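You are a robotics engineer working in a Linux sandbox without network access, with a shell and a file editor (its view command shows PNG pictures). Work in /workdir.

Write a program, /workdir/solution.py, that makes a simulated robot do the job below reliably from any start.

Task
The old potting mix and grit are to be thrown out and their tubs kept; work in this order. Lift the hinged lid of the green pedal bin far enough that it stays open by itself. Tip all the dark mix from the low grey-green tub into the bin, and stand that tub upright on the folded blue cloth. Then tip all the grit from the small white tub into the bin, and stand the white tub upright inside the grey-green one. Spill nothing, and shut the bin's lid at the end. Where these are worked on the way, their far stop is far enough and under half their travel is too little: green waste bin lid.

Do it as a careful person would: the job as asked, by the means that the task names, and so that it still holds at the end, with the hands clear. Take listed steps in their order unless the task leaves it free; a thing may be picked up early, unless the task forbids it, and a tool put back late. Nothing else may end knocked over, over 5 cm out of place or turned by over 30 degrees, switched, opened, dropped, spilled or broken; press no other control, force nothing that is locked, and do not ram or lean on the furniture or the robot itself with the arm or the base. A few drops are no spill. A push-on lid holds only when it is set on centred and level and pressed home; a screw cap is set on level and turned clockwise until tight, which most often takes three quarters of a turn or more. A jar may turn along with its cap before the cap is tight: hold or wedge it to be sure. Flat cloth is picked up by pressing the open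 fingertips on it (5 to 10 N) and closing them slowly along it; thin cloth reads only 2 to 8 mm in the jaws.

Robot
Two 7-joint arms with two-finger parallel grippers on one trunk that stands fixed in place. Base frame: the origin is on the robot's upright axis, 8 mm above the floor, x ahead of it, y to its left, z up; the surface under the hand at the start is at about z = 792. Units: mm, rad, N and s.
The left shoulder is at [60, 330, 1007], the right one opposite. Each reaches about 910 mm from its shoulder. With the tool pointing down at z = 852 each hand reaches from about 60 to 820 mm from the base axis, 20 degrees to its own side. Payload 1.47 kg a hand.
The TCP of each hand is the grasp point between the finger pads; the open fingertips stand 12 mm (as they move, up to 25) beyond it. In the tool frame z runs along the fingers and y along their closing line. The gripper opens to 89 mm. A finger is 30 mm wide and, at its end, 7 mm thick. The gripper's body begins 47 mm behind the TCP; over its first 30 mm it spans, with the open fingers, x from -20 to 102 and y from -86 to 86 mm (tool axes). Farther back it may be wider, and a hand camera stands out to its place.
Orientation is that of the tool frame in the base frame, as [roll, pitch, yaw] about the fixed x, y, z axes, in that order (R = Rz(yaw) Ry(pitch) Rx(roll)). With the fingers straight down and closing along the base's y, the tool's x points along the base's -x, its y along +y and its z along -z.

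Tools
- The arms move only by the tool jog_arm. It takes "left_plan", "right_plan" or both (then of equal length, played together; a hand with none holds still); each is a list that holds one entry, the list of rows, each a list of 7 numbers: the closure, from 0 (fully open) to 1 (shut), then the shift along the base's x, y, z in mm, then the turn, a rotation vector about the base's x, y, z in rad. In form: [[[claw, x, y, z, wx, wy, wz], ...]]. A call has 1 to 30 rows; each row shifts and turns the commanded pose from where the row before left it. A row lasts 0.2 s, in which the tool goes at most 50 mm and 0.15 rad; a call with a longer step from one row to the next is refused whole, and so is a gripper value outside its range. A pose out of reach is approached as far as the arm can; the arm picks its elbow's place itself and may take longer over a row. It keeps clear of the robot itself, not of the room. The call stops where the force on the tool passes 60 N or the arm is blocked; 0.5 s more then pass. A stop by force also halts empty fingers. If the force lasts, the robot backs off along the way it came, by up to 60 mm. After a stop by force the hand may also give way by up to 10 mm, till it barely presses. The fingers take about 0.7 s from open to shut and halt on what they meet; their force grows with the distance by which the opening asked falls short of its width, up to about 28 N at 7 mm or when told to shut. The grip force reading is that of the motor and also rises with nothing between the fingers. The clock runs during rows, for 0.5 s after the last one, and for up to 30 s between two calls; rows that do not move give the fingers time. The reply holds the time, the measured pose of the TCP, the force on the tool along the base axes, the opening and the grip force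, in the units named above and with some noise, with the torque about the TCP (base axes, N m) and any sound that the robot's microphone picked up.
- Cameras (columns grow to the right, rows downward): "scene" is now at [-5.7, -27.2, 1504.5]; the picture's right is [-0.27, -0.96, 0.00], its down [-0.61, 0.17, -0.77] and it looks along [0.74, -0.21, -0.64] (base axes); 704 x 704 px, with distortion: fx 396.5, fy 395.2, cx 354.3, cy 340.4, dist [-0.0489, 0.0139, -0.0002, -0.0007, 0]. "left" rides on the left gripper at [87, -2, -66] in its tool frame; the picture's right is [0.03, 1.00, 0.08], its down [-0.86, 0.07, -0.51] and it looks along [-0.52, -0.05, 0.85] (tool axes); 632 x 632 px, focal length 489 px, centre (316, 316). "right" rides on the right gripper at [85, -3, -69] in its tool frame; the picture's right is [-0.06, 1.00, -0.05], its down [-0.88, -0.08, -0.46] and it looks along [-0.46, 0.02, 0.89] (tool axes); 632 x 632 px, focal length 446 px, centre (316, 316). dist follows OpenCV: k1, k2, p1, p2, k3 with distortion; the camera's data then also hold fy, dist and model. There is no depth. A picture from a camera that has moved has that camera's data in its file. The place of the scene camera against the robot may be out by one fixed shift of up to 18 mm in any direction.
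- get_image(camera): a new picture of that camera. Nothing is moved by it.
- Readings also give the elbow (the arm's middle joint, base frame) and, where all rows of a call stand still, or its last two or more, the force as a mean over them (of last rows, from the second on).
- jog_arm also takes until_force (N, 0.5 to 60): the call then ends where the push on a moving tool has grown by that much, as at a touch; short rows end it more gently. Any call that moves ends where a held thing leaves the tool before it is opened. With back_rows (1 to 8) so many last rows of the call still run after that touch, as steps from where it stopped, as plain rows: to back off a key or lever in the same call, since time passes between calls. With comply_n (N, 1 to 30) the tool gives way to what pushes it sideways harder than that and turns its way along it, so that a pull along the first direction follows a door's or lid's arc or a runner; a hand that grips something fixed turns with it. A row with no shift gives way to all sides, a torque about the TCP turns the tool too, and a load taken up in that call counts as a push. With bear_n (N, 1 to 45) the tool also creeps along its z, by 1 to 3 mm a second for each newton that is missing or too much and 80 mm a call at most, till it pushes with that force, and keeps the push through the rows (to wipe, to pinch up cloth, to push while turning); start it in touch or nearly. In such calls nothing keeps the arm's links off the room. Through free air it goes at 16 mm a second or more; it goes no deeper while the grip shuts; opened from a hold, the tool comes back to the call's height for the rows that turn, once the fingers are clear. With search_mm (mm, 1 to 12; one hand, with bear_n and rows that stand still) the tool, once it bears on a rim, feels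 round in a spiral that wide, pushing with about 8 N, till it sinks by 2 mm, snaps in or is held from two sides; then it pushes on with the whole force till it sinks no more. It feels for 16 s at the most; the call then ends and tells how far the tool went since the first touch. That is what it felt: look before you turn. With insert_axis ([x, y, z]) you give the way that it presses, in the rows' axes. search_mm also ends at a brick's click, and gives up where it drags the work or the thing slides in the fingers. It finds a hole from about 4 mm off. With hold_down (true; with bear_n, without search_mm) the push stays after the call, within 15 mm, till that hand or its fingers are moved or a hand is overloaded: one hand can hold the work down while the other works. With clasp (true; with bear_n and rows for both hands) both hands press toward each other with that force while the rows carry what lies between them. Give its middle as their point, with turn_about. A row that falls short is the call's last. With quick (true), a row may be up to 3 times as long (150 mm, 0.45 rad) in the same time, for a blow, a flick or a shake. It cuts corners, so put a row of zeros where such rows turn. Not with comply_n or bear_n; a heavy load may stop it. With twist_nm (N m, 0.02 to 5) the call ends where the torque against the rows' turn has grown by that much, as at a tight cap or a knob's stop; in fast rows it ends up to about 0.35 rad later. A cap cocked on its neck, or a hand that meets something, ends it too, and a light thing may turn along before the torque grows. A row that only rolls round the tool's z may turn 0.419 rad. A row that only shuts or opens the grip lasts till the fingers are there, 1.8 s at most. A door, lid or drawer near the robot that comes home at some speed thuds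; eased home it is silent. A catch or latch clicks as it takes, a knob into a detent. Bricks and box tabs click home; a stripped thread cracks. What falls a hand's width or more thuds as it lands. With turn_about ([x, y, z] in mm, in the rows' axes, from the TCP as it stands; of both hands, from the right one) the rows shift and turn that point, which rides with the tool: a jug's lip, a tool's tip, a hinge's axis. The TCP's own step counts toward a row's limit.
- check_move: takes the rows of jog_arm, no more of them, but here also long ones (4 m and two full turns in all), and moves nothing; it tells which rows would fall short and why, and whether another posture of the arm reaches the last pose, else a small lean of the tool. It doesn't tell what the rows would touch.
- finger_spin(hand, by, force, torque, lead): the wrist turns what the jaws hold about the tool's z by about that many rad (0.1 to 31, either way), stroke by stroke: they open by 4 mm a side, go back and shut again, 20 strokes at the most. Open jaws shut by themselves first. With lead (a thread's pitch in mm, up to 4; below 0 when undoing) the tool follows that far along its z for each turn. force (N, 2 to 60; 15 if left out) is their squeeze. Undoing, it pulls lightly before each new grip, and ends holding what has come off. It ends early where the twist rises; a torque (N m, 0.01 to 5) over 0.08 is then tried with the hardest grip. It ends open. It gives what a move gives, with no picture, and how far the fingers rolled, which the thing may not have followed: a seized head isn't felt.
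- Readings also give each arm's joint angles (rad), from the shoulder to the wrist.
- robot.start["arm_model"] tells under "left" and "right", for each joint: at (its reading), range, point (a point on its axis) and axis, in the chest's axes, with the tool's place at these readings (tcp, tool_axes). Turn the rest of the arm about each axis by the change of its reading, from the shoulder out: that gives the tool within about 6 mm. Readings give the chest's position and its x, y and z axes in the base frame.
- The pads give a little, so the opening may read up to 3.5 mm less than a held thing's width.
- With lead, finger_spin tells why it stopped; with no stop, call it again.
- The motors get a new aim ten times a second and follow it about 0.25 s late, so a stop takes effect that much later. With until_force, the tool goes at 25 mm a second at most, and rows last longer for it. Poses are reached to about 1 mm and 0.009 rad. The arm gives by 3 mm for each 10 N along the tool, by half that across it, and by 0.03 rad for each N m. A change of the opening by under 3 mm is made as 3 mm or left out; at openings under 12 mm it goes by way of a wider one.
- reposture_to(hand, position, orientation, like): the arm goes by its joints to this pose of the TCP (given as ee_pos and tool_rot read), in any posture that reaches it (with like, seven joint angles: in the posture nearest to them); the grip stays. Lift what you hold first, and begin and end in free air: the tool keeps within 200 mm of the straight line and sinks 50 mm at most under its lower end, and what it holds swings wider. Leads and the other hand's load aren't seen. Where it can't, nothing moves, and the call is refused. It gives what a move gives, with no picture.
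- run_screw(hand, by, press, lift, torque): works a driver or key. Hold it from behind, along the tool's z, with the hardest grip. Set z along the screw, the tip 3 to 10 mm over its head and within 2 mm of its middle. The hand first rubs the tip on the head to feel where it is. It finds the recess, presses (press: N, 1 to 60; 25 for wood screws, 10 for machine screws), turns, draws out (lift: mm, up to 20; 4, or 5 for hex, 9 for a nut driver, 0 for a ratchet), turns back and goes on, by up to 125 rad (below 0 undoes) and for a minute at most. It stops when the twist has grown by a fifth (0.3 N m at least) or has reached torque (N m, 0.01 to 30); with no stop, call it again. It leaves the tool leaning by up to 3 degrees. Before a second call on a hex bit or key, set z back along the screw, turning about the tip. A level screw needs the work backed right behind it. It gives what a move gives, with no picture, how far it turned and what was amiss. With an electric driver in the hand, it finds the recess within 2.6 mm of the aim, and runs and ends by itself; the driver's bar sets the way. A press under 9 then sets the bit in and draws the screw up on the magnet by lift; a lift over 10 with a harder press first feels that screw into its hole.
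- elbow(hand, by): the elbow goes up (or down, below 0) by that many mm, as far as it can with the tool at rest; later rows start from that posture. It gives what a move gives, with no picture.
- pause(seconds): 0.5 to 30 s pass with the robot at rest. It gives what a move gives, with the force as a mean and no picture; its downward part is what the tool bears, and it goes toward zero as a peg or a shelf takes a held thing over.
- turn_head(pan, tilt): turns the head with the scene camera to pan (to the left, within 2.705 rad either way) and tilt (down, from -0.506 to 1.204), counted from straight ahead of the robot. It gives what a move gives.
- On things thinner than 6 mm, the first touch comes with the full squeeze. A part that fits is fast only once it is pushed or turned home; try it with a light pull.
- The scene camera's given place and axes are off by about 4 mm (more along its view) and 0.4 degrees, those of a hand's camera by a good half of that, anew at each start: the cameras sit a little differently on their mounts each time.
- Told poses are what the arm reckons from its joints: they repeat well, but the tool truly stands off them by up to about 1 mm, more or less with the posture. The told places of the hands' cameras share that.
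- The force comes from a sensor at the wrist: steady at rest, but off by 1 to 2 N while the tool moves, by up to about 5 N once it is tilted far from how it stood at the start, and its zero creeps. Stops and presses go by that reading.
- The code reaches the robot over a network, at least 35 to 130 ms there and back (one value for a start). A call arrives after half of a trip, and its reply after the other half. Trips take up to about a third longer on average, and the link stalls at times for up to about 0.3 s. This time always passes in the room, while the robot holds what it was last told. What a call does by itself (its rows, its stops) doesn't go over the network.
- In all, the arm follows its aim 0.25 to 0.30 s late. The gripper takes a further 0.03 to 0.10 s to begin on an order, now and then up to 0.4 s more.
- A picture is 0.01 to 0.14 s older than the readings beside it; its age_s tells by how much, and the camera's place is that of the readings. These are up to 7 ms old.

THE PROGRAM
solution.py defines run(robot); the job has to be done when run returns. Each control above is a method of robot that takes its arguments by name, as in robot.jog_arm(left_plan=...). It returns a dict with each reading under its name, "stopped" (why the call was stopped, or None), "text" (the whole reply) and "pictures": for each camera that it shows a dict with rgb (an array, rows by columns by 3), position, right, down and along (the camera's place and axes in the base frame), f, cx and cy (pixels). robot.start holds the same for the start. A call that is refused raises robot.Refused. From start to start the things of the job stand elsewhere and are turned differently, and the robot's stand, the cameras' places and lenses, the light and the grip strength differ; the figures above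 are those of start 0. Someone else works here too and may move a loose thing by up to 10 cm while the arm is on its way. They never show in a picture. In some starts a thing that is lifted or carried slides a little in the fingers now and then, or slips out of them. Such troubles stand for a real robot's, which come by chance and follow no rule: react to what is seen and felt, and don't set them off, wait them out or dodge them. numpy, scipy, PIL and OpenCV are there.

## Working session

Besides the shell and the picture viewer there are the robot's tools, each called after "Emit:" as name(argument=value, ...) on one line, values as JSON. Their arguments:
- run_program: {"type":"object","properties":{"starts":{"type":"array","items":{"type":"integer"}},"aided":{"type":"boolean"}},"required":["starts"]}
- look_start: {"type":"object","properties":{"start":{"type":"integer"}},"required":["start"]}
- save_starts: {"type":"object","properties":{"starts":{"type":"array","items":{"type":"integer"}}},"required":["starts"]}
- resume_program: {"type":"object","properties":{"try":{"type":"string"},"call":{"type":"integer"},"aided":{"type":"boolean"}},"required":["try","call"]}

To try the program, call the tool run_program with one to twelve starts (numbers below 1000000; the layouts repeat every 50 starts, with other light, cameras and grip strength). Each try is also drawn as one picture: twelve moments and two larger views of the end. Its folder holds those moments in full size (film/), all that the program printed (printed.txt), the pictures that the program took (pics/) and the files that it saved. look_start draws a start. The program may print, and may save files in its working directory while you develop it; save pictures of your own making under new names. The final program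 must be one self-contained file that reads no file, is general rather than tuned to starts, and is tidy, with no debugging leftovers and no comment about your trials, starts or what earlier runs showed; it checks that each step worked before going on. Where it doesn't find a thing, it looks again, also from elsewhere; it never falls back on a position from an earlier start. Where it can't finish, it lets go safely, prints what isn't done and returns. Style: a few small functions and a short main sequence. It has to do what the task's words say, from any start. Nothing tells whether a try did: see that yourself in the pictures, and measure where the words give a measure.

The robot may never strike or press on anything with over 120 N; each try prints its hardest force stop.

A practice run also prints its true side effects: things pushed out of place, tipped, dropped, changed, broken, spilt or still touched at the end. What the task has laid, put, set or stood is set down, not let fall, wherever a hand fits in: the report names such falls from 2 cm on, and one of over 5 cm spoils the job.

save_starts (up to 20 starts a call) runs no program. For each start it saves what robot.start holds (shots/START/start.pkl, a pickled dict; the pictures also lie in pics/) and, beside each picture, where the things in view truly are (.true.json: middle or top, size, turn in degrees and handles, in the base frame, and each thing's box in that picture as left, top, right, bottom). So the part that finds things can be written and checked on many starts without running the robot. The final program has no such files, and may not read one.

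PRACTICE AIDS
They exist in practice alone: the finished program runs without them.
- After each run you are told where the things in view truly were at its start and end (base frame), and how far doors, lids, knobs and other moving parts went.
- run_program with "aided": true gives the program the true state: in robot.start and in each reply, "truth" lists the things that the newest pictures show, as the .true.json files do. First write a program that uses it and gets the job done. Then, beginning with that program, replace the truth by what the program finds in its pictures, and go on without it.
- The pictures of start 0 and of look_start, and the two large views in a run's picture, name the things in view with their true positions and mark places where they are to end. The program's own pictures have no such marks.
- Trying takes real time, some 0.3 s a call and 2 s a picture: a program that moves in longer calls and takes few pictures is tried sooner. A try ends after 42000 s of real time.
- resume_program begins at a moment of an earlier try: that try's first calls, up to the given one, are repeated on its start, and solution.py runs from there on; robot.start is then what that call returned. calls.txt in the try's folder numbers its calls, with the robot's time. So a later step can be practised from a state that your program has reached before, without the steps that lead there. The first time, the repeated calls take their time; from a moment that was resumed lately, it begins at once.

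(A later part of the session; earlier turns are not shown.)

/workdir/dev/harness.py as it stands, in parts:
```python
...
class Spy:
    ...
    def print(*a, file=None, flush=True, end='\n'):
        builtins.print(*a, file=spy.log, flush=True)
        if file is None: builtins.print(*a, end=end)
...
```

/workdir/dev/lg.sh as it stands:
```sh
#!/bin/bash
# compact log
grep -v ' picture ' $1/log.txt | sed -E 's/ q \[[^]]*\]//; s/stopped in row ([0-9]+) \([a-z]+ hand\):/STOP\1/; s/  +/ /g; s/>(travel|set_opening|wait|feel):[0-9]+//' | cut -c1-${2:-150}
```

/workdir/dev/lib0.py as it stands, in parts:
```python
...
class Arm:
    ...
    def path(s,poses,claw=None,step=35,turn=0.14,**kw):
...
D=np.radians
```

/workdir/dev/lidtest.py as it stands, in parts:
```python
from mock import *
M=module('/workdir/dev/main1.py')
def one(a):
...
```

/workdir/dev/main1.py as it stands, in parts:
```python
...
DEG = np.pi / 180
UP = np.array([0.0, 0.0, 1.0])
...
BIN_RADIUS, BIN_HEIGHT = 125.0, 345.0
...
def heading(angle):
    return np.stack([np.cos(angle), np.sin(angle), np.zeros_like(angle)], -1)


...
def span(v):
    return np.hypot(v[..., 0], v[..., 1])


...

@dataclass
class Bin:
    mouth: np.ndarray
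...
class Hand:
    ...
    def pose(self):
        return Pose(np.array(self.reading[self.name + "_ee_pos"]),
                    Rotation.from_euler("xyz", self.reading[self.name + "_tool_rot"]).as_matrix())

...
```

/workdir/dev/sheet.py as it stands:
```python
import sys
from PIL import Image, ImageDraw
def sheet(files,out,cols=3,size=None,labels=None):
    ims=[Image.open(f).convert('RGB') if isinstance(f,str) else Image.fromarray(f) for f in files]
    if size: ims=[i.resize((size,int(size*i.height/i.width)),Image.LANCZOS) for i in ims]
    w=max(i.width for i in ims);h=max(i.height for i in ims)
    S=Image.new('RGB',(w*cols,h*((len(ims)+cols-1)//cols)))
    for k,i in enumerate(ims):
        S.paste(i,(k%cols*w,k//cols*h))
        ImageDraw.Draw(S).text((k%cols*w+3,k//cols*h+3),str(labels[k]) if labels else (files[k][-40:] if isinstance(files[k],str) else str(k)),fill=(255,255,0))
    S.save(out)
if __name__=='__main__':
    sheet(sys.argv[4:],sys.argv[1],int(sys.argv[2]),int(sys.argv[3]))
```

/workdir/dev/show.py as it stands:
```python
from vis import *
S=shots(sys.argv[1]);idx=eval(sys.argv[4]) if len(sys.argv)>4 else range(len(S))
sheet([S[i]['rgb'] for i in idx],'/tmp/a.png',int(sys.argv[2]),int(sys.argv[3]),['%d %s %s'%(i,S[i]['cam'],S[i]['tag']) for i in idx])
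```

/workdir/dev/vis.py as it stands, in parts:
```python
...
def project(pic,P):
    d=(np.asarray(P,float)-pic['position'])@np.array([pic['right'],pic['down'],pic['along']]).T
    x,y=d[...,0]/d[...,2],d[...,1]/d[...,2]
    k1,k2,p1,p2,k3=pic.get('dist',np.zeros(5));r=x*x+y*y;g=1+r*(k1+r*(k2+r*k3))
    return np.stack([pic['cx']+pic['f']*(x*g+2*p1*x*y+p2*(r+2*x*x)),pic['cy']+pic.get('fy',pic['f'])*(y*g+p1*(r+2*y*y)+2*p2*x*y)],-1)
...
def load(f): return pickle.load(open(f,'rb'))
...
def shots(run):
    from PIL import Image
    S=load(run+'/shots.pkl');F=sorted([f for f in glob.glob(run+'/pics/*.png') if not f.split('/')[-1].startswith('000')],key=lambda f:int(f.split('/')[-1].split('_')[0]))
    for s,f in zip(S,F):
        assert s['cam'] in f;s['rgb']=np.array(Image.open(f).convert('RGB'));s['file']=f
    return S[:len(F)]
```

Emit:
run_program(starts=[9,10,12,13,14,15,16,17,18,19,21,22], aided=true)

```text
start 9: the program ran to its end; ended at 251 s after 215 calls; force stops 0; side effects: none; picture: runs/010_start9/film.png
truly, at the start (base frame, mm): green waste bin lid middle [607.0, 44.0, 1157.0], turned to -0.0 degrees (shut 0.0, open 94.0); tub of potting mix middle [747.0, -282.0, 825.0], turned -130.0 degrees; green waste bin middle [608.0, 44.0, 966.0], turned -90.0 degrees; folded cleaning cloth middle [485.0, -437.0, 803.0]; tub of grit middle [462.0, 334.0, 831.0], turned 125.0 degrees; soil tub top [747.0, -282.0, 798.0], turned -130.0 degrees
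truly, at the end (base frame, mm): green waste bin lid middle [608.0, 43.0, 1157.0], turned to -0.0 degrees (shut 0.0, open 94.0); tub of potting mix middle [492.0, -440.0, 839.0], turned -152.0 degrees; green waste bin middle [609.0, 43.0, 966.0], turned -90.0 degrees; folded cleaning cloth middle [485.0, -436.0, 802.0]; tub of grit middle [492.0, -438.0, 849.0], turned 48.0 degrees
truly, parts that move: green waste bin lid turns from 0 (shut) to 94 (open) degrees: -0 at the start, -0 to 94 on the way, -0 at the end; green waste bin pedal turns from 0 (shut) to 6 (open) degrees: -0 at the start, -0 to -0 on the way, -0 at the end
dig False 0; w 6.8; down True 4; dig False 0; w 9.2; down True 4; moved
dig False 1; w 10.4; down True -8; pressed True -11.299999999999955

start 10: the program ran to its end; ended at 236 s after 200 calls; force stops 0; side effects: none; picture: runs/010_start10/film.png
truly, at the start (base frame, mm): green waste bin lid middle [538.0, 138.0, 1173.0], turned to -0.0 degrees (shut 0.0, open 94.0); tub of potting mix middle [679.0, -56.0, 841.0], turned 88.0 degrees; green waste bin middle [539.0, 138.0, 982.0], turned -75.0 degrees; folded cleaning cloth middle [392.0, -132.0, 819.0]; tub of grit middle [472.0, 382.0, 847.0], turned 32.0 degrees; soil tub top [679.0, -56.0, 814.0], turned 88.0 degrees
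truly, at the end (base frame, mm): green waste bin lid middle [540.0, 136.0, 1173.0], turned to -0.0 degrees (shut 0.0, open 94.0); tub of potting mix middle [397.0, -132.0, 856.0], turned 107.0 degrees; green waste bin middle [541.0, 137.0, 982.0], turned -76.0 degrees; folded cleaning cloth middle [392.0, -131.0, 818.0]; tub of grit middle [399.0, -130.0, 866.0], turned -46.0 degrees; soil tub top [398.0, -132.0, 829.0], turned 107.0 degrees
truly, parts that move: green waste bin lid turns from 0 (shut) to 94 (open) degrees: -0 at the start, -0 to 94 on the way, -0 at the end; green waste bin pedal turns from 0 (shut) to 6 (open) degrees: -0 at the start, -0 to -0 on the way, -0 at the end
dig False 1; w 7.5; down True 1; dig False 1; w 8.3; down True 4; dig False 0; w 11.2; down True -6; pressed True -11.700000000000045

start 12: the program ran to its end; ended at 222 s after 199 calls; force stops 0; side effects: none; picture: runs/010_start12/film.png
truly, at the start (base frame, mm): green waste bin lid middle [626.0, -64.0, 1170.0], turned to -0.0 degrees (shut 0.0, open 94.0); tub of potting mix middle [695.0, -323.0, 838.0], turned 143.0 degrees; green waste bin middle [627.0, -64.0, 979.0], turned -97.0 degrees; folded cleaning cloth middle [446.0, -518.0, 816.0]; tub of grit middle [530.0, 197.0, 845.0], turned 94.0 degrees; soil tub top [695.0, -323.0, 811.0], turned 143.0 degrees
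truly, at the end (base frame, mm): green waste bin lid middle [627.0, -58.0, 1170.0], turned to -0.0 degrees (shut 0.0, open 94.0); tub of potting mix middle [462.0, -528.0, 854.0], turned 116.0 degrees; green waste bin middle [628.0, -58.0, 979.0], turned -95.0 degrees; folded cleaning cloth middle [446.0, -517.0, 815.0]; tub of grit middle [466.0, -527.0, 865.0], turned 9.0 degrees
truly, parts that move: green waste bin lid turns from 0 (shut) to 94 (open) degrees: -0 at the start, -0 to 94 on the way, -0 at the end; green waste bin pedal turns from 0 (shut) to 6 (open) degrees: -0 at the start, -0 to -0 on the way, -0 at the end
dig False 0; w 7.6; down True 16; dig False 0; w 9.2; down True 3; dig False 0; w 9.5; down True -2; pressed True -11.099999999999909

start 13: the program ran to its end; ended at 237 s after 198 calls; force stops 0; side effects: none; picture: runs/010_start13/film.png
truly, at the start (base frame, mm): green waste bin lid middle [575.0, 127.0, 1164.0], turned to -0.0 degrees (shut 0.0, open 94.0); tub of potting mix middle [694.0, -213.0, 832.0], turned -128.0 degrees; green waste bin middle [576.0, 127.0, 974.0], turned -75.0 degrees; folded cleaning cloth middle [439.0, -160.0, 811.0]; tub of grit middle [337.0, 566.0, 839.0], turned -89.0 degrees; soil tub top [694.0, -213.0, 805.0], turned -128.0 degrees
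truly, at the end (base frame, mm): green waste bin lid middle [575.0, 128.0, 1164.0], turned to -0.0 degrees (shut 0.0, open 94.0); tub of potting mix middle [449.0, -157.0, 847.0], turned -116.0 degrees; green waste bin middle [576.0, 128.0, 974.0], turned -75.0 degrees; folded cleaning cloth middle [439.0, -160.0, 809.0]; tub of grit middle [448.0, -153.0, 857.0], turned -159.0 degrees; soil tub top [449.0, -157.0, 820.0], turned -116.0 degrees
truly, parts that move: green waste bin lid turns from 0 (shut) to 94 (open) degrees: -0 at the start, -0 to 94 on the way, -0 at the end; green waste bin pedal turns from 0 (shut) to 6 (open) degrees: -0 at the start, -0 to -0 on the way, -0 at the end
dig False 0; w 7.5; down True 3; dig False 1; w 8.8; down True 6; dig False 0; w 11.2; down True -9; pressed True -9.299999999999955

start 14: the program ran to its end; ended at 237 s after 204 calls; force stops 0; side effects: none; picture: runs/010_start14/film.png
truly, at the start (base frame, mm): green waste bin lid middle [636.0, 68.0, 1155.0], turned to -0.0 degrees (shut 0.0, open 94.0); tub of potting mix middle [677.0, -310.0, 823.0], turned -149.0 degrees; green waste bin middle [637.0, 68.0, 965.0], turned -109.0 degrees; folded cleaning cloth middle [472.0, -396.0, 802.0]; tub of grit middle [493.0, 436.0, 830.0], turned 158.0 degrees; soil tub top [677.0, -310.0, 796.0], turned -149.0 degrees
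truly, at the end (base frame, mm): green waste bin lid middle [637.0, 69.0, 1155.0], turned to -0.0 degrees (shut 0.0, open 94.0); tub of potting mix middle [472.0, -401.0, 836.0], turned -164.0 degrees; green waste bin middle [638.0, 69.0, 965.0], turned -108.0 degrees; folded cleaning cloth middle [473.0, -395.0, 800.0]; tub of grit middle [472.0, -404.0, 849.0], turned 72.0 degrees; soil tub top [472.0, -401.0, 809.0], turned -164.0 degrees
truly, parts that move: green waste bin lid turns from 0 (shut) to 94 (open) degrees: -0 at the start, -0 to 94 on the way, -0 at the end; green waste bin pedal turns from 0 (shut) to 6 (open) degrees: -0 at the start, -0 to -0 on the way, -0 at the end
dig False 1; w 7.2; down True 0; dig False 1; w 9.2; down True 3; dig False 0; w 10.1; down True -6; pressed True -10.900000000000091

start 15: the program ran to its end; ended at 226 s after 201 calls; force stops 0; side effects: none; picture: runs/010_start15/film.png
truly, at the start (base frame, mm): green waste bin lid middle [622.0, 41.0, 1154.0], turned to -0.0 degrees (shut 0.0, open 94.0); tub of potting mix middle [754.0, -311.0, 822.0], turned 92.0 degrees; green waste bin middle [623.0, 41.0, 963.0], turned -71.0 degrees; folded cleaning cloth middle [514.0, -427.0, 800.0]; tub of grit middle [404.0, 475.0, 828.0], turned -31.0 degrees; soil tub top [754.0, -311.0, 795.0], turned 92.0 degrees
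truly, at the end (base frame, mm): green waste bin lid middle [622.0, 40.0, 1154.0], turned to -0.0 degrees (shut 0.0, open 94.0); tub of potting mix middle [525.0, -429.0, 837.0], turned 72.0 degrees; green waste bin middle [623.0, 41.0, 963.0], turned -72.0 degrees; folded cleaning cloth middle [514.0, -427.0, 799.0]; tub of grit middle [521.0, -421.0, 847.0], turned -112.0 degrees
truly, parts that move: green waste bin lid turns from 0 (shut) to 94 (open) degrees: -0 at the start, -0 to 94 on the way, -0 at the end; green waste bin pedal turns from 0 (shut) to 6 (open) degrees: -0 at the start, -0 to -0 on the way, -0 at the end
dig False 0; w 7.7; down True 4; dig False 1; w 8.0; down True 10; dig False 0; w 11.2; down True -5; pressed True -9.900000000000091

start 16: the program ran to its end; ended at 219 s after 199 calls; force stops 0; side effects: none; picture: runs/010_start16/film.png
truly, at the start (base frame, mm): green waste bin lid middle [564.0, -33.0, 1165.0], turned to -0.0 degrees (shut 0.0, open 94.0); tub of potting mix middle [633.0, -478.0, 833.0], turned -9.0 degrees; green waste bin middle [565.0, -33.0, 974.0], turned -111.0 degrees; folded cleaning cloth middle [412.0, -527.0, 811.0]; tub of grit middle [531.0, 179.0, 839.0], turned -6.0 degrees; soil tub top [633.0, -478.0, 806.0], turned -9.0 degrees
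truly, at the end (base frame, mm): green waste bin lid middle [565.0, -33.0, 1165.0], turned to -0.0 degrees (shut 0.0, open 94.0); tub of potting mix middle [417.0, -534.0, 847.0], turned -25.0 degrees; green waste bin middle [566.0, -33.0, 974.0], turned -111.0 degrees; folded cleaning cloth middle [412.0, -527.0, 810.0]; tub of grit middle [417.0, -532.0, 857.0], turned -102.0 degrees
truly, parts that move: green waste bin lid turns from 0 (shut) to 94 (open) degrees: -0 at the start, -0 to 94 on the way, -0 at the end; green waste bin pedal turns from 0 (shut) to 6 (open) degrees: -0 at the start, -0 to -0 on the way, -0 at the end
dig False 0; w 7.6; down True 6; dig False 0; w 9.4; down True 2; dig False 1; w 9.4; down True -9; pressed True -10.799999999999955

start 17: the program ran to its end; ended at 233 s after 200 calls; force stops 0; side effects: none; picture: runs/010_start17/film.png
truly, at the start (base frame, mm): green waste bin lid middle [625.0, -12.0, 1172.0], turned to -0.0 degrees (shut 0.0, open 94.0); tub of potting mix middle [649.0, -421.0, 840.0], turned 32.0 degrees; green waste bin middle [626.0, -13.0, 981.0], turned -96.0 degrees; folded cleaning cloth middle [454.0, -296.0, 818.0]; tub of grit middle [426.0, 100.0, 846.0], turned -177.0 degrees; soil tub top [649.0, -421.0, 813.0], turned 32.0 degrees
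truly, at the end (base frame, mm): green waste bin lid middle [627.0, -11.0, 1172.0], turned to -0.0 degrees (shut 0.0, open 94.0); tub of potting mix middle [460.0, -298.0, 854.0], turned 50.0 degrees; green waste bin middle [628.0, -11.0, 981.0], turned -95.0 degrees; folded cleaning cloth middle [454.0, -295.0, 817.0]; tub of grit middle [452.0, -294.0, 864.0], turned 125.0 degrees; soil tub top [460.0, -298.0, 827.0], turned 50.0 degrees
truly, parts that move: green waste bin lid turns from 0 (shut) to 94 (open) degrees: -0 at the start, -0 to 94 on the way, -0 at the end; green waste bin pedal turns from 0 (shut) to 6 (open) degrees: -0 at the start, -0 to -0 on the way, -0 at the end
dig False 0; w 7.0; down True 1; dig False 1; w 9.6; down True 5; dig False -1; w 9.9; down True -5; pressed True -11.400000000000091

start 18: the program ran to its end; ended at 232 s after 198 calls; force stops 0; side effects: none; picture: runs/010_start18/film.png
truly, at the start (base frame, mm): green waste bin lid middle [607.0, -1.0, 1164.0], turned to -0.0 degrees (shut 0.0, open 94.0); tub of potting mix middle [763.0, -332.0, 832.0], turned -112.0 degrees; green waste bin middle [608.0, -1.0, 973.0], turned -83.0 degrees; folded cleaning cloth middle [516.0, -372.0, 810.0]; tub of grit middle [543.0, 254.0, 838.0], turned -51.0 degrees; soil tub top [763.0, -332.0, 805.0], turned -112.0 degrees
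truly, at the end (base frame, mm): green waste bin lid middle [610.0, -4.0, 1164.0], turned to -0.0 degrees (shut 0.0, open 94.0); tub of potting mix middle [519.0, -376.0, 845.0], turned -122.0 degrees; green waste bin middle [611.0, -3.0, 973.0], turned -84.0 degrees; folded cleaning cloth middle [517.0, -371.0, 809.0]; tub of grit middle [520.0, -374.0, 856.0], turned -122.0 degrees; soil tub top [519.0, -376.0, 818.0], turned -122.0 degrees
truly, parts that move: green waste bin lid turns from 0 (shut) to 94 (open) degrees: -0 at the start, -0 to 94 on the way, -0 at the end; green waste bin pedal turns from 0 (shut) to 6 (open) degrees: -0 at the start, -0 to -0 on the way, -0 at the end
dig False 1; w 7.6; down True 1; dig False 0; w 9.2; down True 2; dig False 0; w 10.9; down True -7; pressed True -11.299999999999955

start 19: the program ran to its end; ended at 230 s after 198 calls; force stops 0; side effects: none; picture: runs/010_start19/film.png
truly, at the start (base frame, mm): green waste bin lid middle [634.0, 38.0, 1171.0], turned to -0.0 degrees (shut 0.0, open 94.0); tub of potting mix middle [735.0, -347.0, 839.0], turned -39.0 degrees; green waste bin middle [635.0, 38.0, 980.0], turned -106.0 degrees; folded cleaning cloth middle [480.0, -238.0, 817.0]; tub of grit middle [502.0, 343.0, 845.0], turned 133.0 degrees; soil tub top [735.0, -347.0, 811.0], turned -39.0 degrees
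truly, at the end (base frame, mm): green waste bin lid middle [634.0, 38.0, 1171.0], turned to -0.0 degrees (shut 0.0, open 94.0); tub of potting mix middle [488.0, -240.0, 853.0], turned -31.0 degrees; green waste bin middle [635.0, 38.0, 980.0], turned -106.0 degrees; folded cleaning cloth middle [480.0, -237.0, 815.0]; tub of grit middle [488.0, -236.0, 863.0], turned 86.0 degrees; soil tub top [489.0, -239.0, 825.0], turned -31.0 degrees
truly, parts that move: green waste bin lid turns from 0 (shut) to 94 (open) degrees: -0 at the start, -0 to 94 on the way, -0 at the end; green waste bin pedal turns from 0 (shut) to 6 (open) degrees: -0 at the start, -0 to -0 on the way, -0 at the end
dig False 0; w 7.6; down True 2; dig False 1; w 8.3; down True 10; dig False 0; w 11.2; down True -4; pressed True -10.5

start 21: the program ran to its end; ended at 238 s after 197 calls; force stops 0; side effects: none; picture: runs/010_start21/film.png
truly, at the start (base frame, mm): green waste bin lid middle [590.0, 117.0, 1157.0], turned to -0.0 degrees (shut 0.0, open 94.0); tub of potting mix middle [805.0, -296.0, 825.0], turned 89.0 degrees; green waste bin middle [591.0, 117.0, 966.0], turned -99.0 degrees; folded cleaning cloth middle [508.0, -271.0, 803.0]; tub of grit middle [408.0, 489.0, 831.0], turned -41.0 degrees
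truly, at the end (base frame, mm): green waste bin lid middle [590.0, 118.0, 1157.0], turned to -0.0 degrees (shut 0.0, open 94.0); tub of potting mix middle [512.0, -272.0, 838.0], turned 88.0 degrees; green waste bin middle [591.0, 118.0, 966.0], turned -99.0 degrees; folded cleaning cloth middle [509.0, -271.0, 801.0]; tub of grit middle [513.0, -269.0, 849.0], turned -115.0 degrees; soil tub top [513.0, -271.0, 811.0], turned 88.0 degrees
truly, parts that move: green waste bin lid turns from 0 (shut) to 94 (open) degrees: -0 at the start, -0 to 94 on the way, -0 at the end; green waste bin pedal turns from 0 (shut) to 6 (open) degrees: -0 at the start, -0 to -0 on the way, -0 at the end
dig False 0; w 8.0; down True -1; dig False 0; w 7.7; down True 11; dig False 0; w 9.5; down True -5; pressed True -10.900000000000091

start 22: the program ran to its end; ended at 232 s after 197 calls; force stops 0; side effects: none; picture: runs/010_start22/film.png
truly, at the start (base frame, mm): green waste bin lid middle [646.0, 66.0, 1157.0], turned to -0.0 degrees (shut 0.0, open 94.0); tub of potting mix middle [693.0, -203.0, 825.0], turned 127.0 degrees; green waste bin middle [647.0, 66.0, 966.0], turned -77.0 degrees; folded cleaning cloth middle [468.0, -316.0, 803.0]; tub of grit middle [489.0, 433.0, 831.0], turned -119.0 degrees; soil tub top [693.0, -203.0, 797.0], turned 127.0 degrees
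truly, at the end (base frame, mm): green waste bin lid middle [647.0, 65.0, 1157.0], turned to -0.0 degrees (shut 0.0, open 94.0); tub of potting mix middle [477.0, -319.0, 839.0], turned 122.0 degrees; green waste bin middle [648.0, 65.0, 966.0], turned -77.0 degrees; folded cleaning cloth middle [468.0, -316.0, 802.0]; tub of grit middle [481.0, -316.0, 850.0], turned 157.0 degrees; soil tub top [478.0, -319.0, 812.0], turned 122.0 degrees
truly, parts that move: green waste bin lid turns from 0 (shut) to 94 (open) degrees: -0 at the start, -0 to 94 on the way, -0 at the end; green waste bin pedal turns from 0 (shut) to 6 (open) degrees: -0 at the start, -0 to -0 on the way, -0 at the end
dig False 1; w 7.1; down True 6; dig False 0; w 9.2; down True 3; dig False 0; w 10.9; down True -5; pressed True -9.299999999999955
```

```bash
cd /workdir && cat > dev/slide.py <<'E'
from vis import *
for run in sys.argv[1:]:
    S=load(run+'/shots.pkl');out=[];last=None
    for s in S:
        h=s['cam']
        if h=='scene' or not 1<s['read'][h+'_width']<13: continue
        r=s['read'];R=Rot.from_euler('xyz',r[h+'_tool_rot'])
        for k in ('tub of potting mix','tub of grit'):
            v=R.inv().apply(np.subtract(s['truth'][k]['centre'],r[h+'_ee_pos']))
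            if np.linalg.norm(v)<100 and s['tag'].startswith(('pick','stand')) and not (k[7]=='p' and 'Lg' in ''.join(out)):
                if s['tag'][:4]!=last: out.append('%s%s %s t%d w%.1f'%(h[0].upper(),k[7],v.round()[[0,2]].astype(int),s['truth'][k]['tilt'],r[h+'_width'])+(' ->' if s['tag'][0]=='p' else ' |'))
                last=s['tag'][:4]
    print(run[5:],*out)
E
python3 dev/slide.py runs/009* runs/010*; grep -B2 -A3 moved runs/010_start9/log.txt | cut -c1-200; grep INHAND runs/010_start12/log.txt
```

```text
       * tub of grit [401. 220. 834.   4.]
153 pick:301 picture 41 right
moved
155 t179 pick:306 R [418. 243. 940.] q [ 0.78  0.41  0.24  1.85 -0.24  0.33  0.17] F [0.7 0.2 0.1] w 29.6  
       * tub of grit [399. 218. 831.   0.]
156 t181 pick:306>set_opening:137 R [418. 243. 940.] q [ 0.78  0.41  0.24  1.84 -0.24  0.33  0.17] F [ 0.5  0.2 -0.1] w 88.4  
       * INHAND right tub of potting mix [ -8. -63.  25.] w 8.7 pick:310>set_opening:137
       * INHAND right tub of potting mix [-11. -61.  30.] w 7.6 pick:312
       * INHAND right tub of potting mix [-10. -61.  33.] w 6.7 pour:337
       * INHAND right tub of potting mix [ -8. -61.  34.] w 6.4 pour:341
       * INHAND right tub of potting mix [ -3. -61.  39.] w 4.8 stand:348>travel:154
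       * INHAND left tub of grit [-12.  35.  30.] w 9.2 pick:310>set_opening:137
       * INHAND left tub of grit [-9. 36. 28.] w 8.7 pour:338
       * INHAND left tub of grit [-13.  34.  32.] w 8.7 pour:341
       * INHAND right tub of grit [-14.  36.  29.] w 10.1 pick:310>set_opening:137
       * INHAND right tub of grit [-12.  36.  33.] w 8.7 stand:348>travel:154
       * INHAND right tub of potting mix [-30.  38.  58.] w 8.7 stand:351
       * INHAND right tub of potting mix [-23.  39.  40.] w 8.7 stand:353>feel:130Traceback (most recent call last):
  File "/workdir/dev/slide.py", line 6, in <module>
    if h=='scene' or not 1<s['read'][h+'_width']<13: continue
                           ~~~~~~~~~^^^^^^^^^^^^
KeyError: 'left_width'
```

```bash
cd /workdir && python3 -c "
import sys;sys.path.insert(0,'dev')
from vis import *
print(load('runs/010_start9/shots.pkl')[3]['read'])"; dev/lg.sh runs/010_start9 | sed -n '/^132 /,/^156 /p'; for d in runs/010*; do echo $d $(grep -B3 '^down' $d/log.txt >/dev/null; grep -A2 'stand:351 ' $d/log.txt | grep '\* tub' | sed -E 's/.* ([0-9]+)\.\]/tilt \1/' ) '|' $(grep 'INHAND right tub of pot' $d/log.txt | grep -v 'stand:35' | sed -E 's/.*(\[.*\]) w ([0-9.]+) ([a-z]+:[0-9]+).*/\1w\2/; s/\. */ /g' | sed -n '1p;$p') '|' $(grep 'INHAND left' $d/log.txt | sed -E 's/.*(\[.*\]) w ([0-9.]+) ([a-z]+:[0-9]+).*/\1w\2/; s/\. */ /g' | sed -n '1p;$p'); done; python3 dev/show.py runs/010_start9 4 400 '[39,40,41,42,13,17,19,22]'
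```

```text
{'stopped': None, 'text': 'taken', 'taken': ''}
runs/010_start10 tilt 5 tilt 4 tilt 5 | [ -9 -63 26 ]w8 8 [-13 -60 30 ]w7 5 | [-8 37 31 ]w8 8 [-8 37 31 ]w8 8
runs/010_start12 tilt 24 tilt 2 tilt 7 | [ -8 -63 25 ]w8 7 [ -3 -61 39 ]w4 8 | [-12 35 30 ]w9 2 [-13 34 32 ]w8 7
runs/010_start13 tilt 8 tilt 6 tilt 2 | [ -9 -63 26 ]w8 5 [ -9 -60 33 ]w6 8 | [-10 37 31 ]w8 8 [-8 36 33 ]w8 0
runs/010_start14 tilt 5 tilt 2 tilt 2 | [-10 -63 25 ]w7 9 [-14 -60 28 ]w7 2 | [-10 36 31 ]w10 1 [-10 36 31 ]w10 1
runs/010_start15 tilt 10 tilt 12 tilt 9 | [ -9 -63 26 ]w8 3 [ -9 -61 34 ]w6 7 | [-10 35 32 ]w8 8 [-5 36 36 ]w6 7
runs/010_start16 tilt 8 tilt 2 tilt 2 | [ -8 -62 26 ]w8 3 [-11 -59 35 ]w6 8 | [-12 36 30 ]w9 7 [-12 36 30 ]w9 7
runs/010_start17 tilt 5 tilt 4 tilt 5 | [ -9 -63 26 ]w9 0 [-12 -61 31 ]w7 0 | [-10 -36 31 ]w9 6 [ -8 -36 33 ]w9 0
runs/010_start18 tilt 5 tilt 2 tilt 2 | [-10 -62 26 ]w8 2 [-14 -60 29 ]w7 6 | [-12 35 31 ]w9 2 [-12 35 31 ]w9 2
runs/010_start19 tilt 7 tilt 11 tilt 4 | [ -8 -63 25 ]w8 3 [-12 -61 30 ]w7 6 | [-10 36 33 ]w8 3 [-5 36 36 ]w7 2
runs/010_start21 tilt 5 tilt 10 tilt 2 | [-11 -63 24 ]w8 8 [-15 -61 28 ]w8 0 | [-10 37 31 ]w8 8 [-6 37 36 ]w7 7
runs/010_start22 tilt 7 tilt 2 tilt 5 | [ -7 -63 26 ]w8 3 [-13 -61 33 ]w7 1 | [-11 35 32 ]w9 5 [-11 35 32 ]w9 5
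runs/010_start9 tilt 9 tilt 4 tilt 2 | [-12 -63 24 ]w8 0 [-12 -61 33 ]w5 6 | [-8 37 31 ]w9 6 [-7 36 33 ]w8 0
```

View /tmp/a.png

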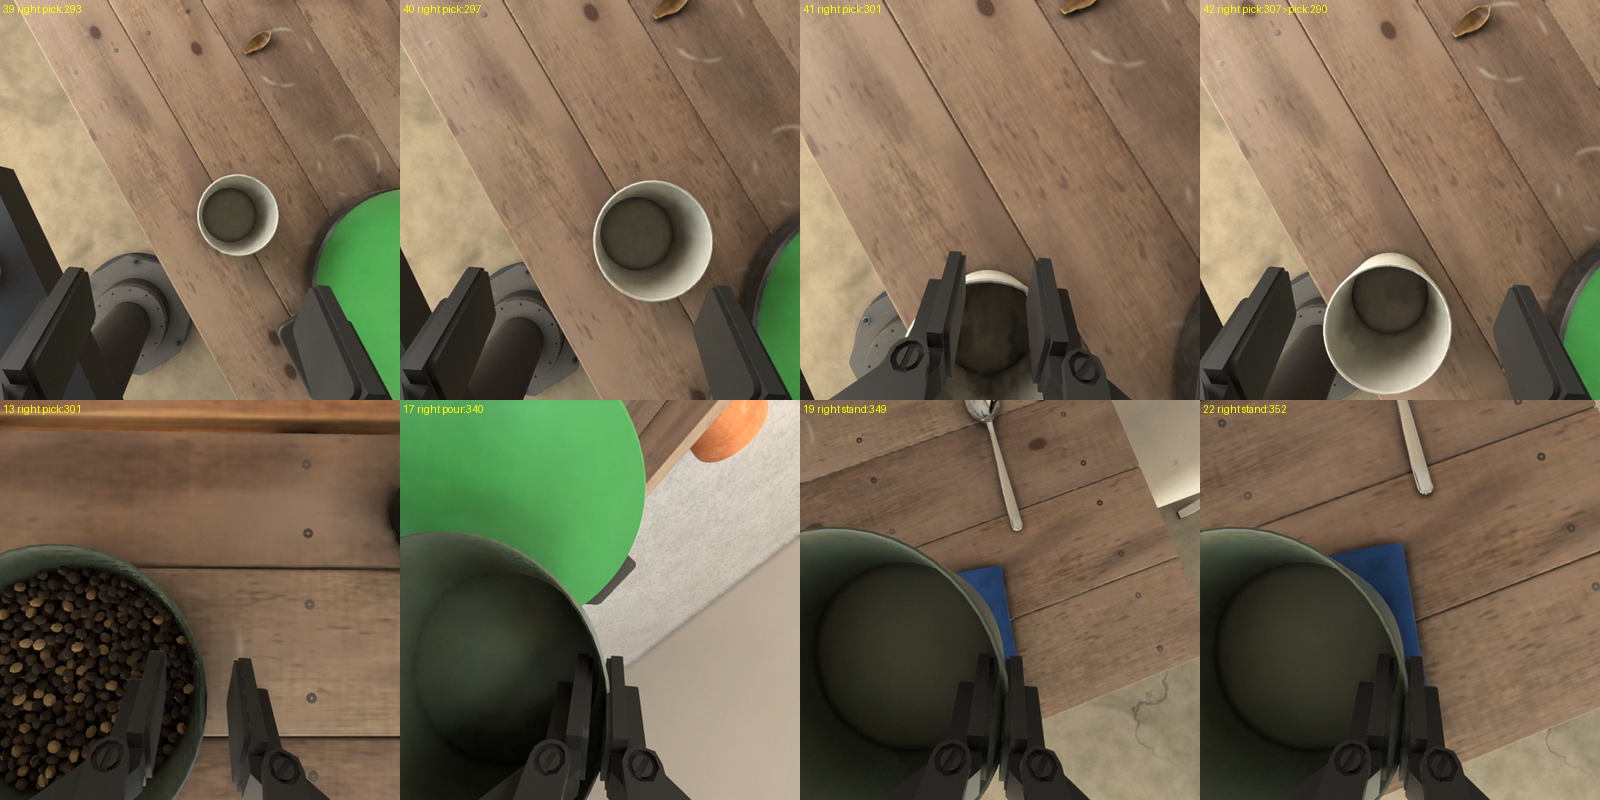

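```bash
cd /workdir && cat > dev/prof.py <<'E'
from vis import *
acc=[];acc2=[];acc3=[]
for run in sorted(glob.glob('runs/009*')+glob.glob('runs/010*')):
    S=shots(run)
    for s in S[:2]:
        b=s['truth']['green waste bin'];m=np.array([*b['centre'][:2],b['foot_top_z'][1]]);yaw=D(b['yaw']+90)
        v=(s['position']-m)*[1,1,0];d=np.linalg.norm(v);a=np.arctan2(v[1],v[0])
        def samp(P):
            uv=project(s,P).astype(np.float32);return cv2.remap(s['rgb'],uv[...,0],uv[...,1],cv2.INTER_LINEAR).astype(float)
        z=np.arange(40,-360,-1.)
        acc.append(samp(m+123*np.array([heading(a+k) for k in (-.8,-.7,.7,.8)])[None]+z[:,None,None]*UP).mean(1))
        r=np.arange(110,140.)
        acc2.append(np.mean([samp(m+np.array([x*heading(a+sg*np.arccos(x/d)) for x in r])[None]+np.array([-50,-120,-200,-280.])[:,None,None]*UP) for sg in(1,-1)],0))
        X,Y=np.meshgrid(np.arange(100,170,.25),np.arange(-60,60,.25))
        acc3.append(samp(m-X[...,None]*heading(yaw)+Y[...,None]*heading(yaw+np.pi/2)+6*UP))
g=lambda c:c[...,1]-np.maximum(c[...,0],c[...,2])
A=g(np.array(acc)).mean(0)
print([(int(a),int(b)) for a,b in zip(z,A) if 14>a>-18 or -335<a<-305])
print(r[6:22]);print(g(np.array(acc2)).mean(0)[:,6:22].round())
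sheet([np.mean(acc3,0).astype(np.uint8)]+[a.astype(np.uint8) for a in acc3[:5]],'/tmp/a.png',6)
E
python3 dev/prof.py; cp /tmp/a.png /tmp/b.png; python3 dev/show.py runs/010_start15 4 480 '[0,1,3,4,5,6,7,8]'
```

```text
[(13, 48), (12, 46), (11, 45), (10, 43), (9, 41), (8, 39), (7, 36), (6, 33), (5, 30), (4, 27), (3, 23), (2, 20), (1, 16), (0, 13), (-1, 10), (-2, 9), (-3, 9), (-4, 10), (-5, 12), (-6, 15), (-7, 18), (-8, 22), (-9, 25), (-10, 28), (-11, 31), (-12, 33), (-13, 35), (-14, 37), (-15, 38), (-16, 39), (-17, 40), (-306, 31), (-307, 29), (-308, 28), (-309, 26), (-310, 24), (-311, 22), (-312, 21), (-313, 19), (-314, 17), (-315, 15), (-316, 14), (-317, 12), (-318, 10), (-319, 9), (-320, 8), (-321, 6), (-322, 5), (-323, 4), (-324, 3), (-325, 2), (-326, 1), (-327, 0), (-328, 0), (-329, 0), (-330, -1), (-331, -1), (-332, -1), (-333, -1), (-334, -2)]
[116. 117. 118. 119. 120. 121. 122. 123. 124. 125. 126. 127. 128. 129. 130. 131.]
[[ 31.  31.  30.  27.  24.  19.  13.   8.   3.  -1.  -4.  -6.  -7.  -7.  -8.  -8.]
 [ 51.  48.  43.  37.  29.  20.  11.   2.  -6. -12. -16. -18. -19. -19. -20. -19.]
 [ 48.  45.  40.  34.  27.  19.  11.   3.  -4. -10. -14. -17. -18. -19. -19. -19.]
 [ 44.  41.  37.  32.  26.  20.  13.   7.   1.  -4.  -8. -11. -13. -14. -15. -15.]]
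```

View /tmp/b.png

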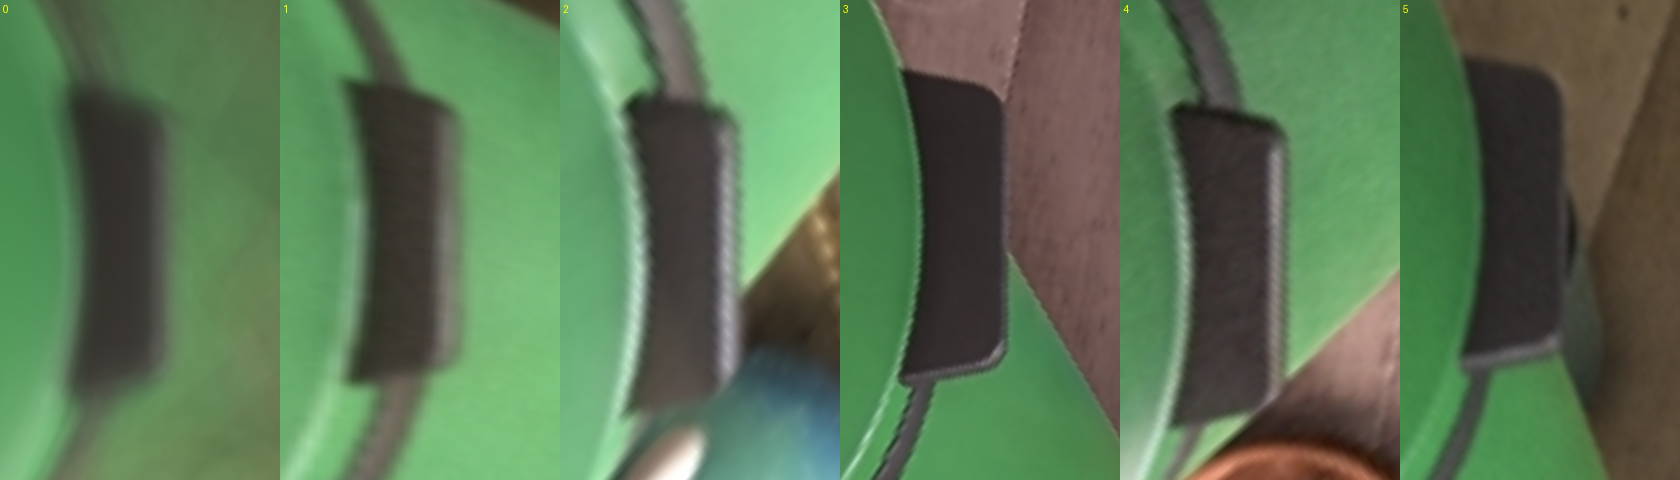

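View /tmp/a.png

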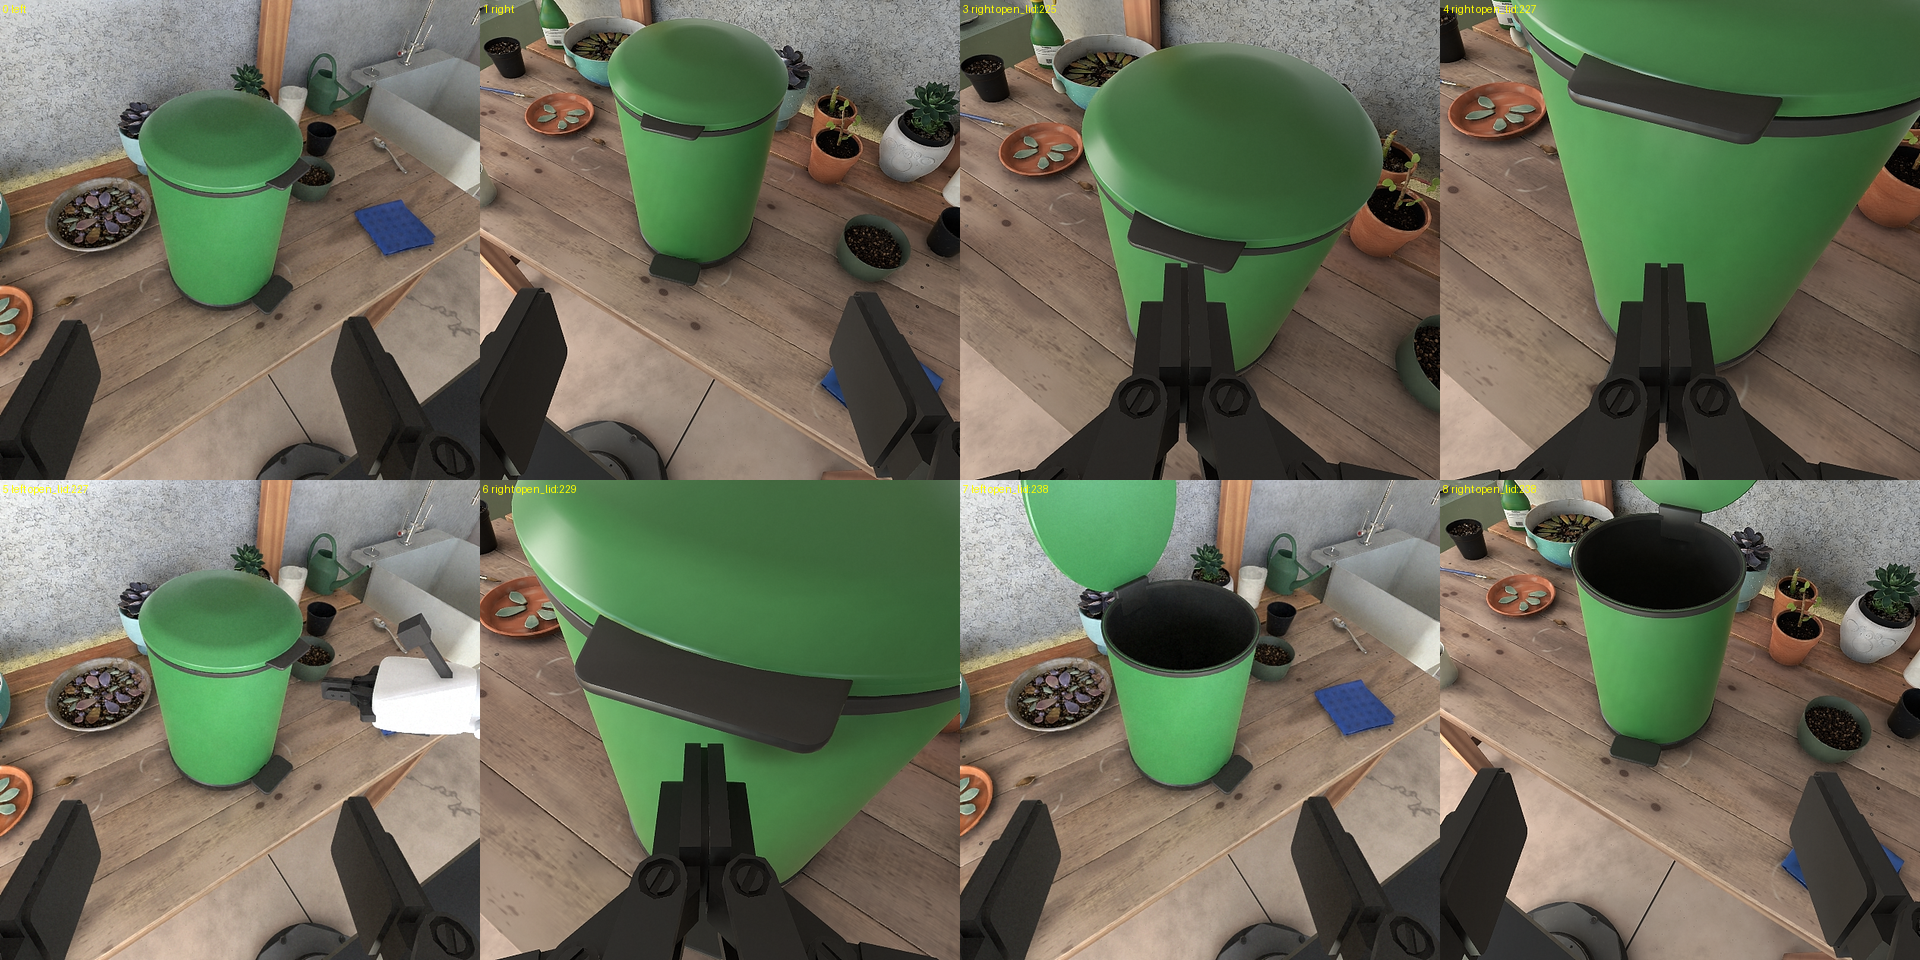

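```bash
cd /workdir/dev && python3 - <<'E'
s=open('main1.py').read()
open('p_head.py','w').write(s[:s.index('@dataclass\nclass Bin')])
E
cat > p_see.py <<'E'
class Picture:
    """A camera picture that is read at points of the room."""

    def __init__(self, data):
        self.data, self.position = data, np.array(data["position"], float)
        rgb = cv2.GaussianBlur(data["rgb"].astype(np.float32), (0, 0), 1.0)
        r, g, b = cv2.split(rgb)
        self.tone = np.log(rgb + 12)
        self.green = np.clip(4 * (g - np.maximum(r, b)) / (g + 80), 0, 1)
        self.blue = (b - np.maximum(r, g)) / (b + 20)

    def read(self, layer, points):
        """The values of a layer where the points appear; NaN for points out of view."""
        cam = self.data
        local = (points.reshape(-1, 3) - self.position) @ np.array([cam["right"], cam["down"], cam["along"]]).T
        x, y = np.clip(local[:, :2] / np.maximum(local[:, 2:], 1), -1.6, 1.6).T
        k1, k2, p1, p2, k3 = cam.get("dist", np.zeros(5))
        r2 = x * x + y * y
        gain = 1 + r2 * (k1 + r2 * (k2 + r2 * k3)) + 2 * (p1 * y + p2 * x)
        pixels = [cam["cx"] + cam["f"] * (x * gain + p2 * r2), cam["cy"] + cam.get("fy", cam["f"]) * (y * gain + p1 * r2)]
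        columns, rows = np.float32(pixels).reshape(2, len(points), -1)
        values = cv2.remap(layer, columns, rows, cv2.INTER_LINEAR, borderValue=(np.nan,) * 3)
        return values.reshape(points.shape[:-1] + layer.shape[2:])

    def step(self, layer, points, across):
        """How much a layer rises across the points, 0 out of view."""
        return np.nan_to_num(self.read(layer, points + across) - self.read(layer, points - across))


def best_fit(score, guess, spread):
    """The parameters near a guess that score highest, found by narrowing a cloud of samples."""
    rng = np.random.default_rng(0)
    cloud = guess + rng.normal(size=(600, len(guess))) * spread
    for _ in range(9):
        elite = cloud[np.argsort(-score(cloud))[:20]]
        cloud = np.vstack([elite[:5], elite[:5].mean(0) + rng.normal(size=(120, 20)) @ (elite - elite.mean(0)) / 4.5])
    return elite[0]


def lid_axes(yaw, angle):
    """Directions fixed to the lid: from the hinge to the tab, to the robot's right, and out of its top."""
    back, angle = heading(yaw), np.asarray(angle)[..., None]
    along, normal = UP * np.sin(angle) - back * np.cos(angle), UP * np.cos(angle) + back * np.sin(angle)
    return along, np.cross(normal, along), normal


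SH = dict(body=121.5, band=-9.5, foot=-313, lid=123, lidz=-2, tab=146, tabz=5, tabw=36.5, root=123)


def bin_edges(picture, states, reach):
    """How clearly green ends on the body's and the lid's outline, for states (x, y, z, yaw, lid angle)."""
    mouth, yaw, angle = states[:, None, :3], states[:, 3:4], states[:, 4:5]
    view = picture.position - mouth
    facing, graze = np.arctan2(view[..., 1], view[..., 0]), np.arccos(np.minimum(SH['body'] / span(view), 1))
    front = heading(facing + graze * np.linspace(-0.9, 0.9, 20))
    sides = heading(facing + graze * np.tile([1, -1], 12))
    body = [(mouth + SH['body'] * front + SH['band'] * UP, -UP),
            (mouth + SH['body'] * front[:, ::2] + SH['foot'] * UP, 2 * UP),
            (mouth + SH['body'] * sides - np.linspace(30, 290, 24)[:, None] * UP, -sides)]
    along, right, normal = lid_axes(yaw, angle)
    middle = mouth + BIN_RADIUS * (heading(yaw) + along) + 4 * UP
    around = np.linspace(25 * DEG, 335 * DEG, 40)[:, None]
    outward = np.cos(around) * along + np.sin(around) * right
    sign, length = np.tile([1, -1], 4)[:, None], np.linspace(-1, 1, 8)[:, None]
    tab = middle + SH['tabz'] * normal
    lid = [(middle + SH['lid'] * outward + SH['lidz'] * normal, -outward),
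           (tab + (130 + 10 * length) * along + SH['tabw'] * sign * right, sign * right),
           (tab + SH['tab'] * along + 30 * length * right - 3 * normal, along),
           (tab + (SH['root'] - 4 * length ** 2) * along + 30 * length * right, -along)]
    return [np.hstack([picture.step(picture.green, points, reach * inward) for points, inward in part]).mean(1)
            for part in (body, lid)]


def fit_state(pictures, state, stages):
    for spread, reach in stages:
        state = best_fit(lambda states: sum(sum(bin_edges(p, states, reach)) for p in pictures), state, spread)
    return state
E
cat > tbin.py <<'E'
from vis import *
exec(open('/workdir/dev/p_head.py').read()+open('/workdir/dev/p_see.py').read())
def tstate(s):
    b=s['truth']['green waste bin'];return np.array([*b['centre'][:2],b['foot_top_z'][1],D(b['yaw']+90),D(s['truth']['green waste bin lid']['now'])])
RUNS=sorted(glob.glob('/workdir/runs/009*')+glob.glob('/workdir/runs/010*'))
if __name__=='__main__':
    data=[]
    for run in RUNS:
        S=shots(run);P=[Picture(S[i]) for i in (0,1,3,4,6)]
        for p in P: del p.tone,p.blue
        data.append((P,tstate(S[0])))
    for it in range(2):
        st=[[fit_state([p],t,[([2,2,2,.01,0],2)]) for p in P] for P,t in data]
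        E=np.array([[x-t for x in s] for s,(P,t) in zip(st,data)])*[1,1,1,57,57];print(E.mean(0),E.std(0))
        for k in SH:
            v=SH[k];sc=[]
            for d in np.arange(-4,4.1,.5):
                SH[k]=v+d;sc.append(sum(sum(bin_edges(p,(x-E.mean(0)[i]*[1,1,1,0,0])[None],1.5))[0] for s,(P,t) in zip(st,data) for i,(p,x) in enumerate(zip(P,s))))
            SH[k]=float(v+np.arange(-4,4.1,.5)[np.argmax(sc)])
        print(SH)
E
time python3 tbin.py
```

```text
[[-0.19  0.58  1.03 -0.4   0.  ]
 [-1.97 -0.03  2.24  0.7   0.  ]
 [-0.45 -0.24  0.84  0.39  0.  ]
 [ 0.16 -0.26  0.87  0.18  0.  ]
 [ 1.3  -0.52 -0.37  0.22  0.  ]] [[2.44 2.23 2.6  0.56 0.  ]
 [2.59 2.19 3.42 0.48 0.  ]
 [1.81 2.11 2.32 0.34 0.  ]
 [1.49 2.06 1.99 0.87 0.  ]
 [1.77 2.42 2.26 0.55 0.  ]]
{'body': 121.0, 'band': -9.5, 'foot': -317.0, 'lid': 124.0, 'lidz': -1.5, 'tab': 143.0, 'tabz': 5.0, 'tabw': 36.5, 'root': 123.5}
[[-0.41  0.72  1.38 -0.35  0.  ]
 [-1.94  0.42  1.8   0.49  0.  ]
 [-0.85 -0.04  1.09  0.28  0.  ]
 [-0.47 -0.32  0.6   0.38  0.  ]
 [-0.47 -0.07  0.23  0.31  0.  ]] [[2.44 2.08 2.28 0.41 0.  ]
 [2.41 1.83 2.35 0.4  0.  ]
 [1.69 1.88 2.03 0.32 0.  ]
 [1.53 1.95 1.94 0.64 0.  ]
 [1.62 2.36 1.95 0.39 0.  ]]
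{'body': 121.0, 'band': -9.5, 'foot': -318.0, 'lid': 124.0, 'lidz': -1.5, 'tab': 143.0, 'tabz': 5.0, 'tabw': 36.5, 'root': 123.5}
real	0m43.971s
user	0m43.708s
sys	0m0.424s
```

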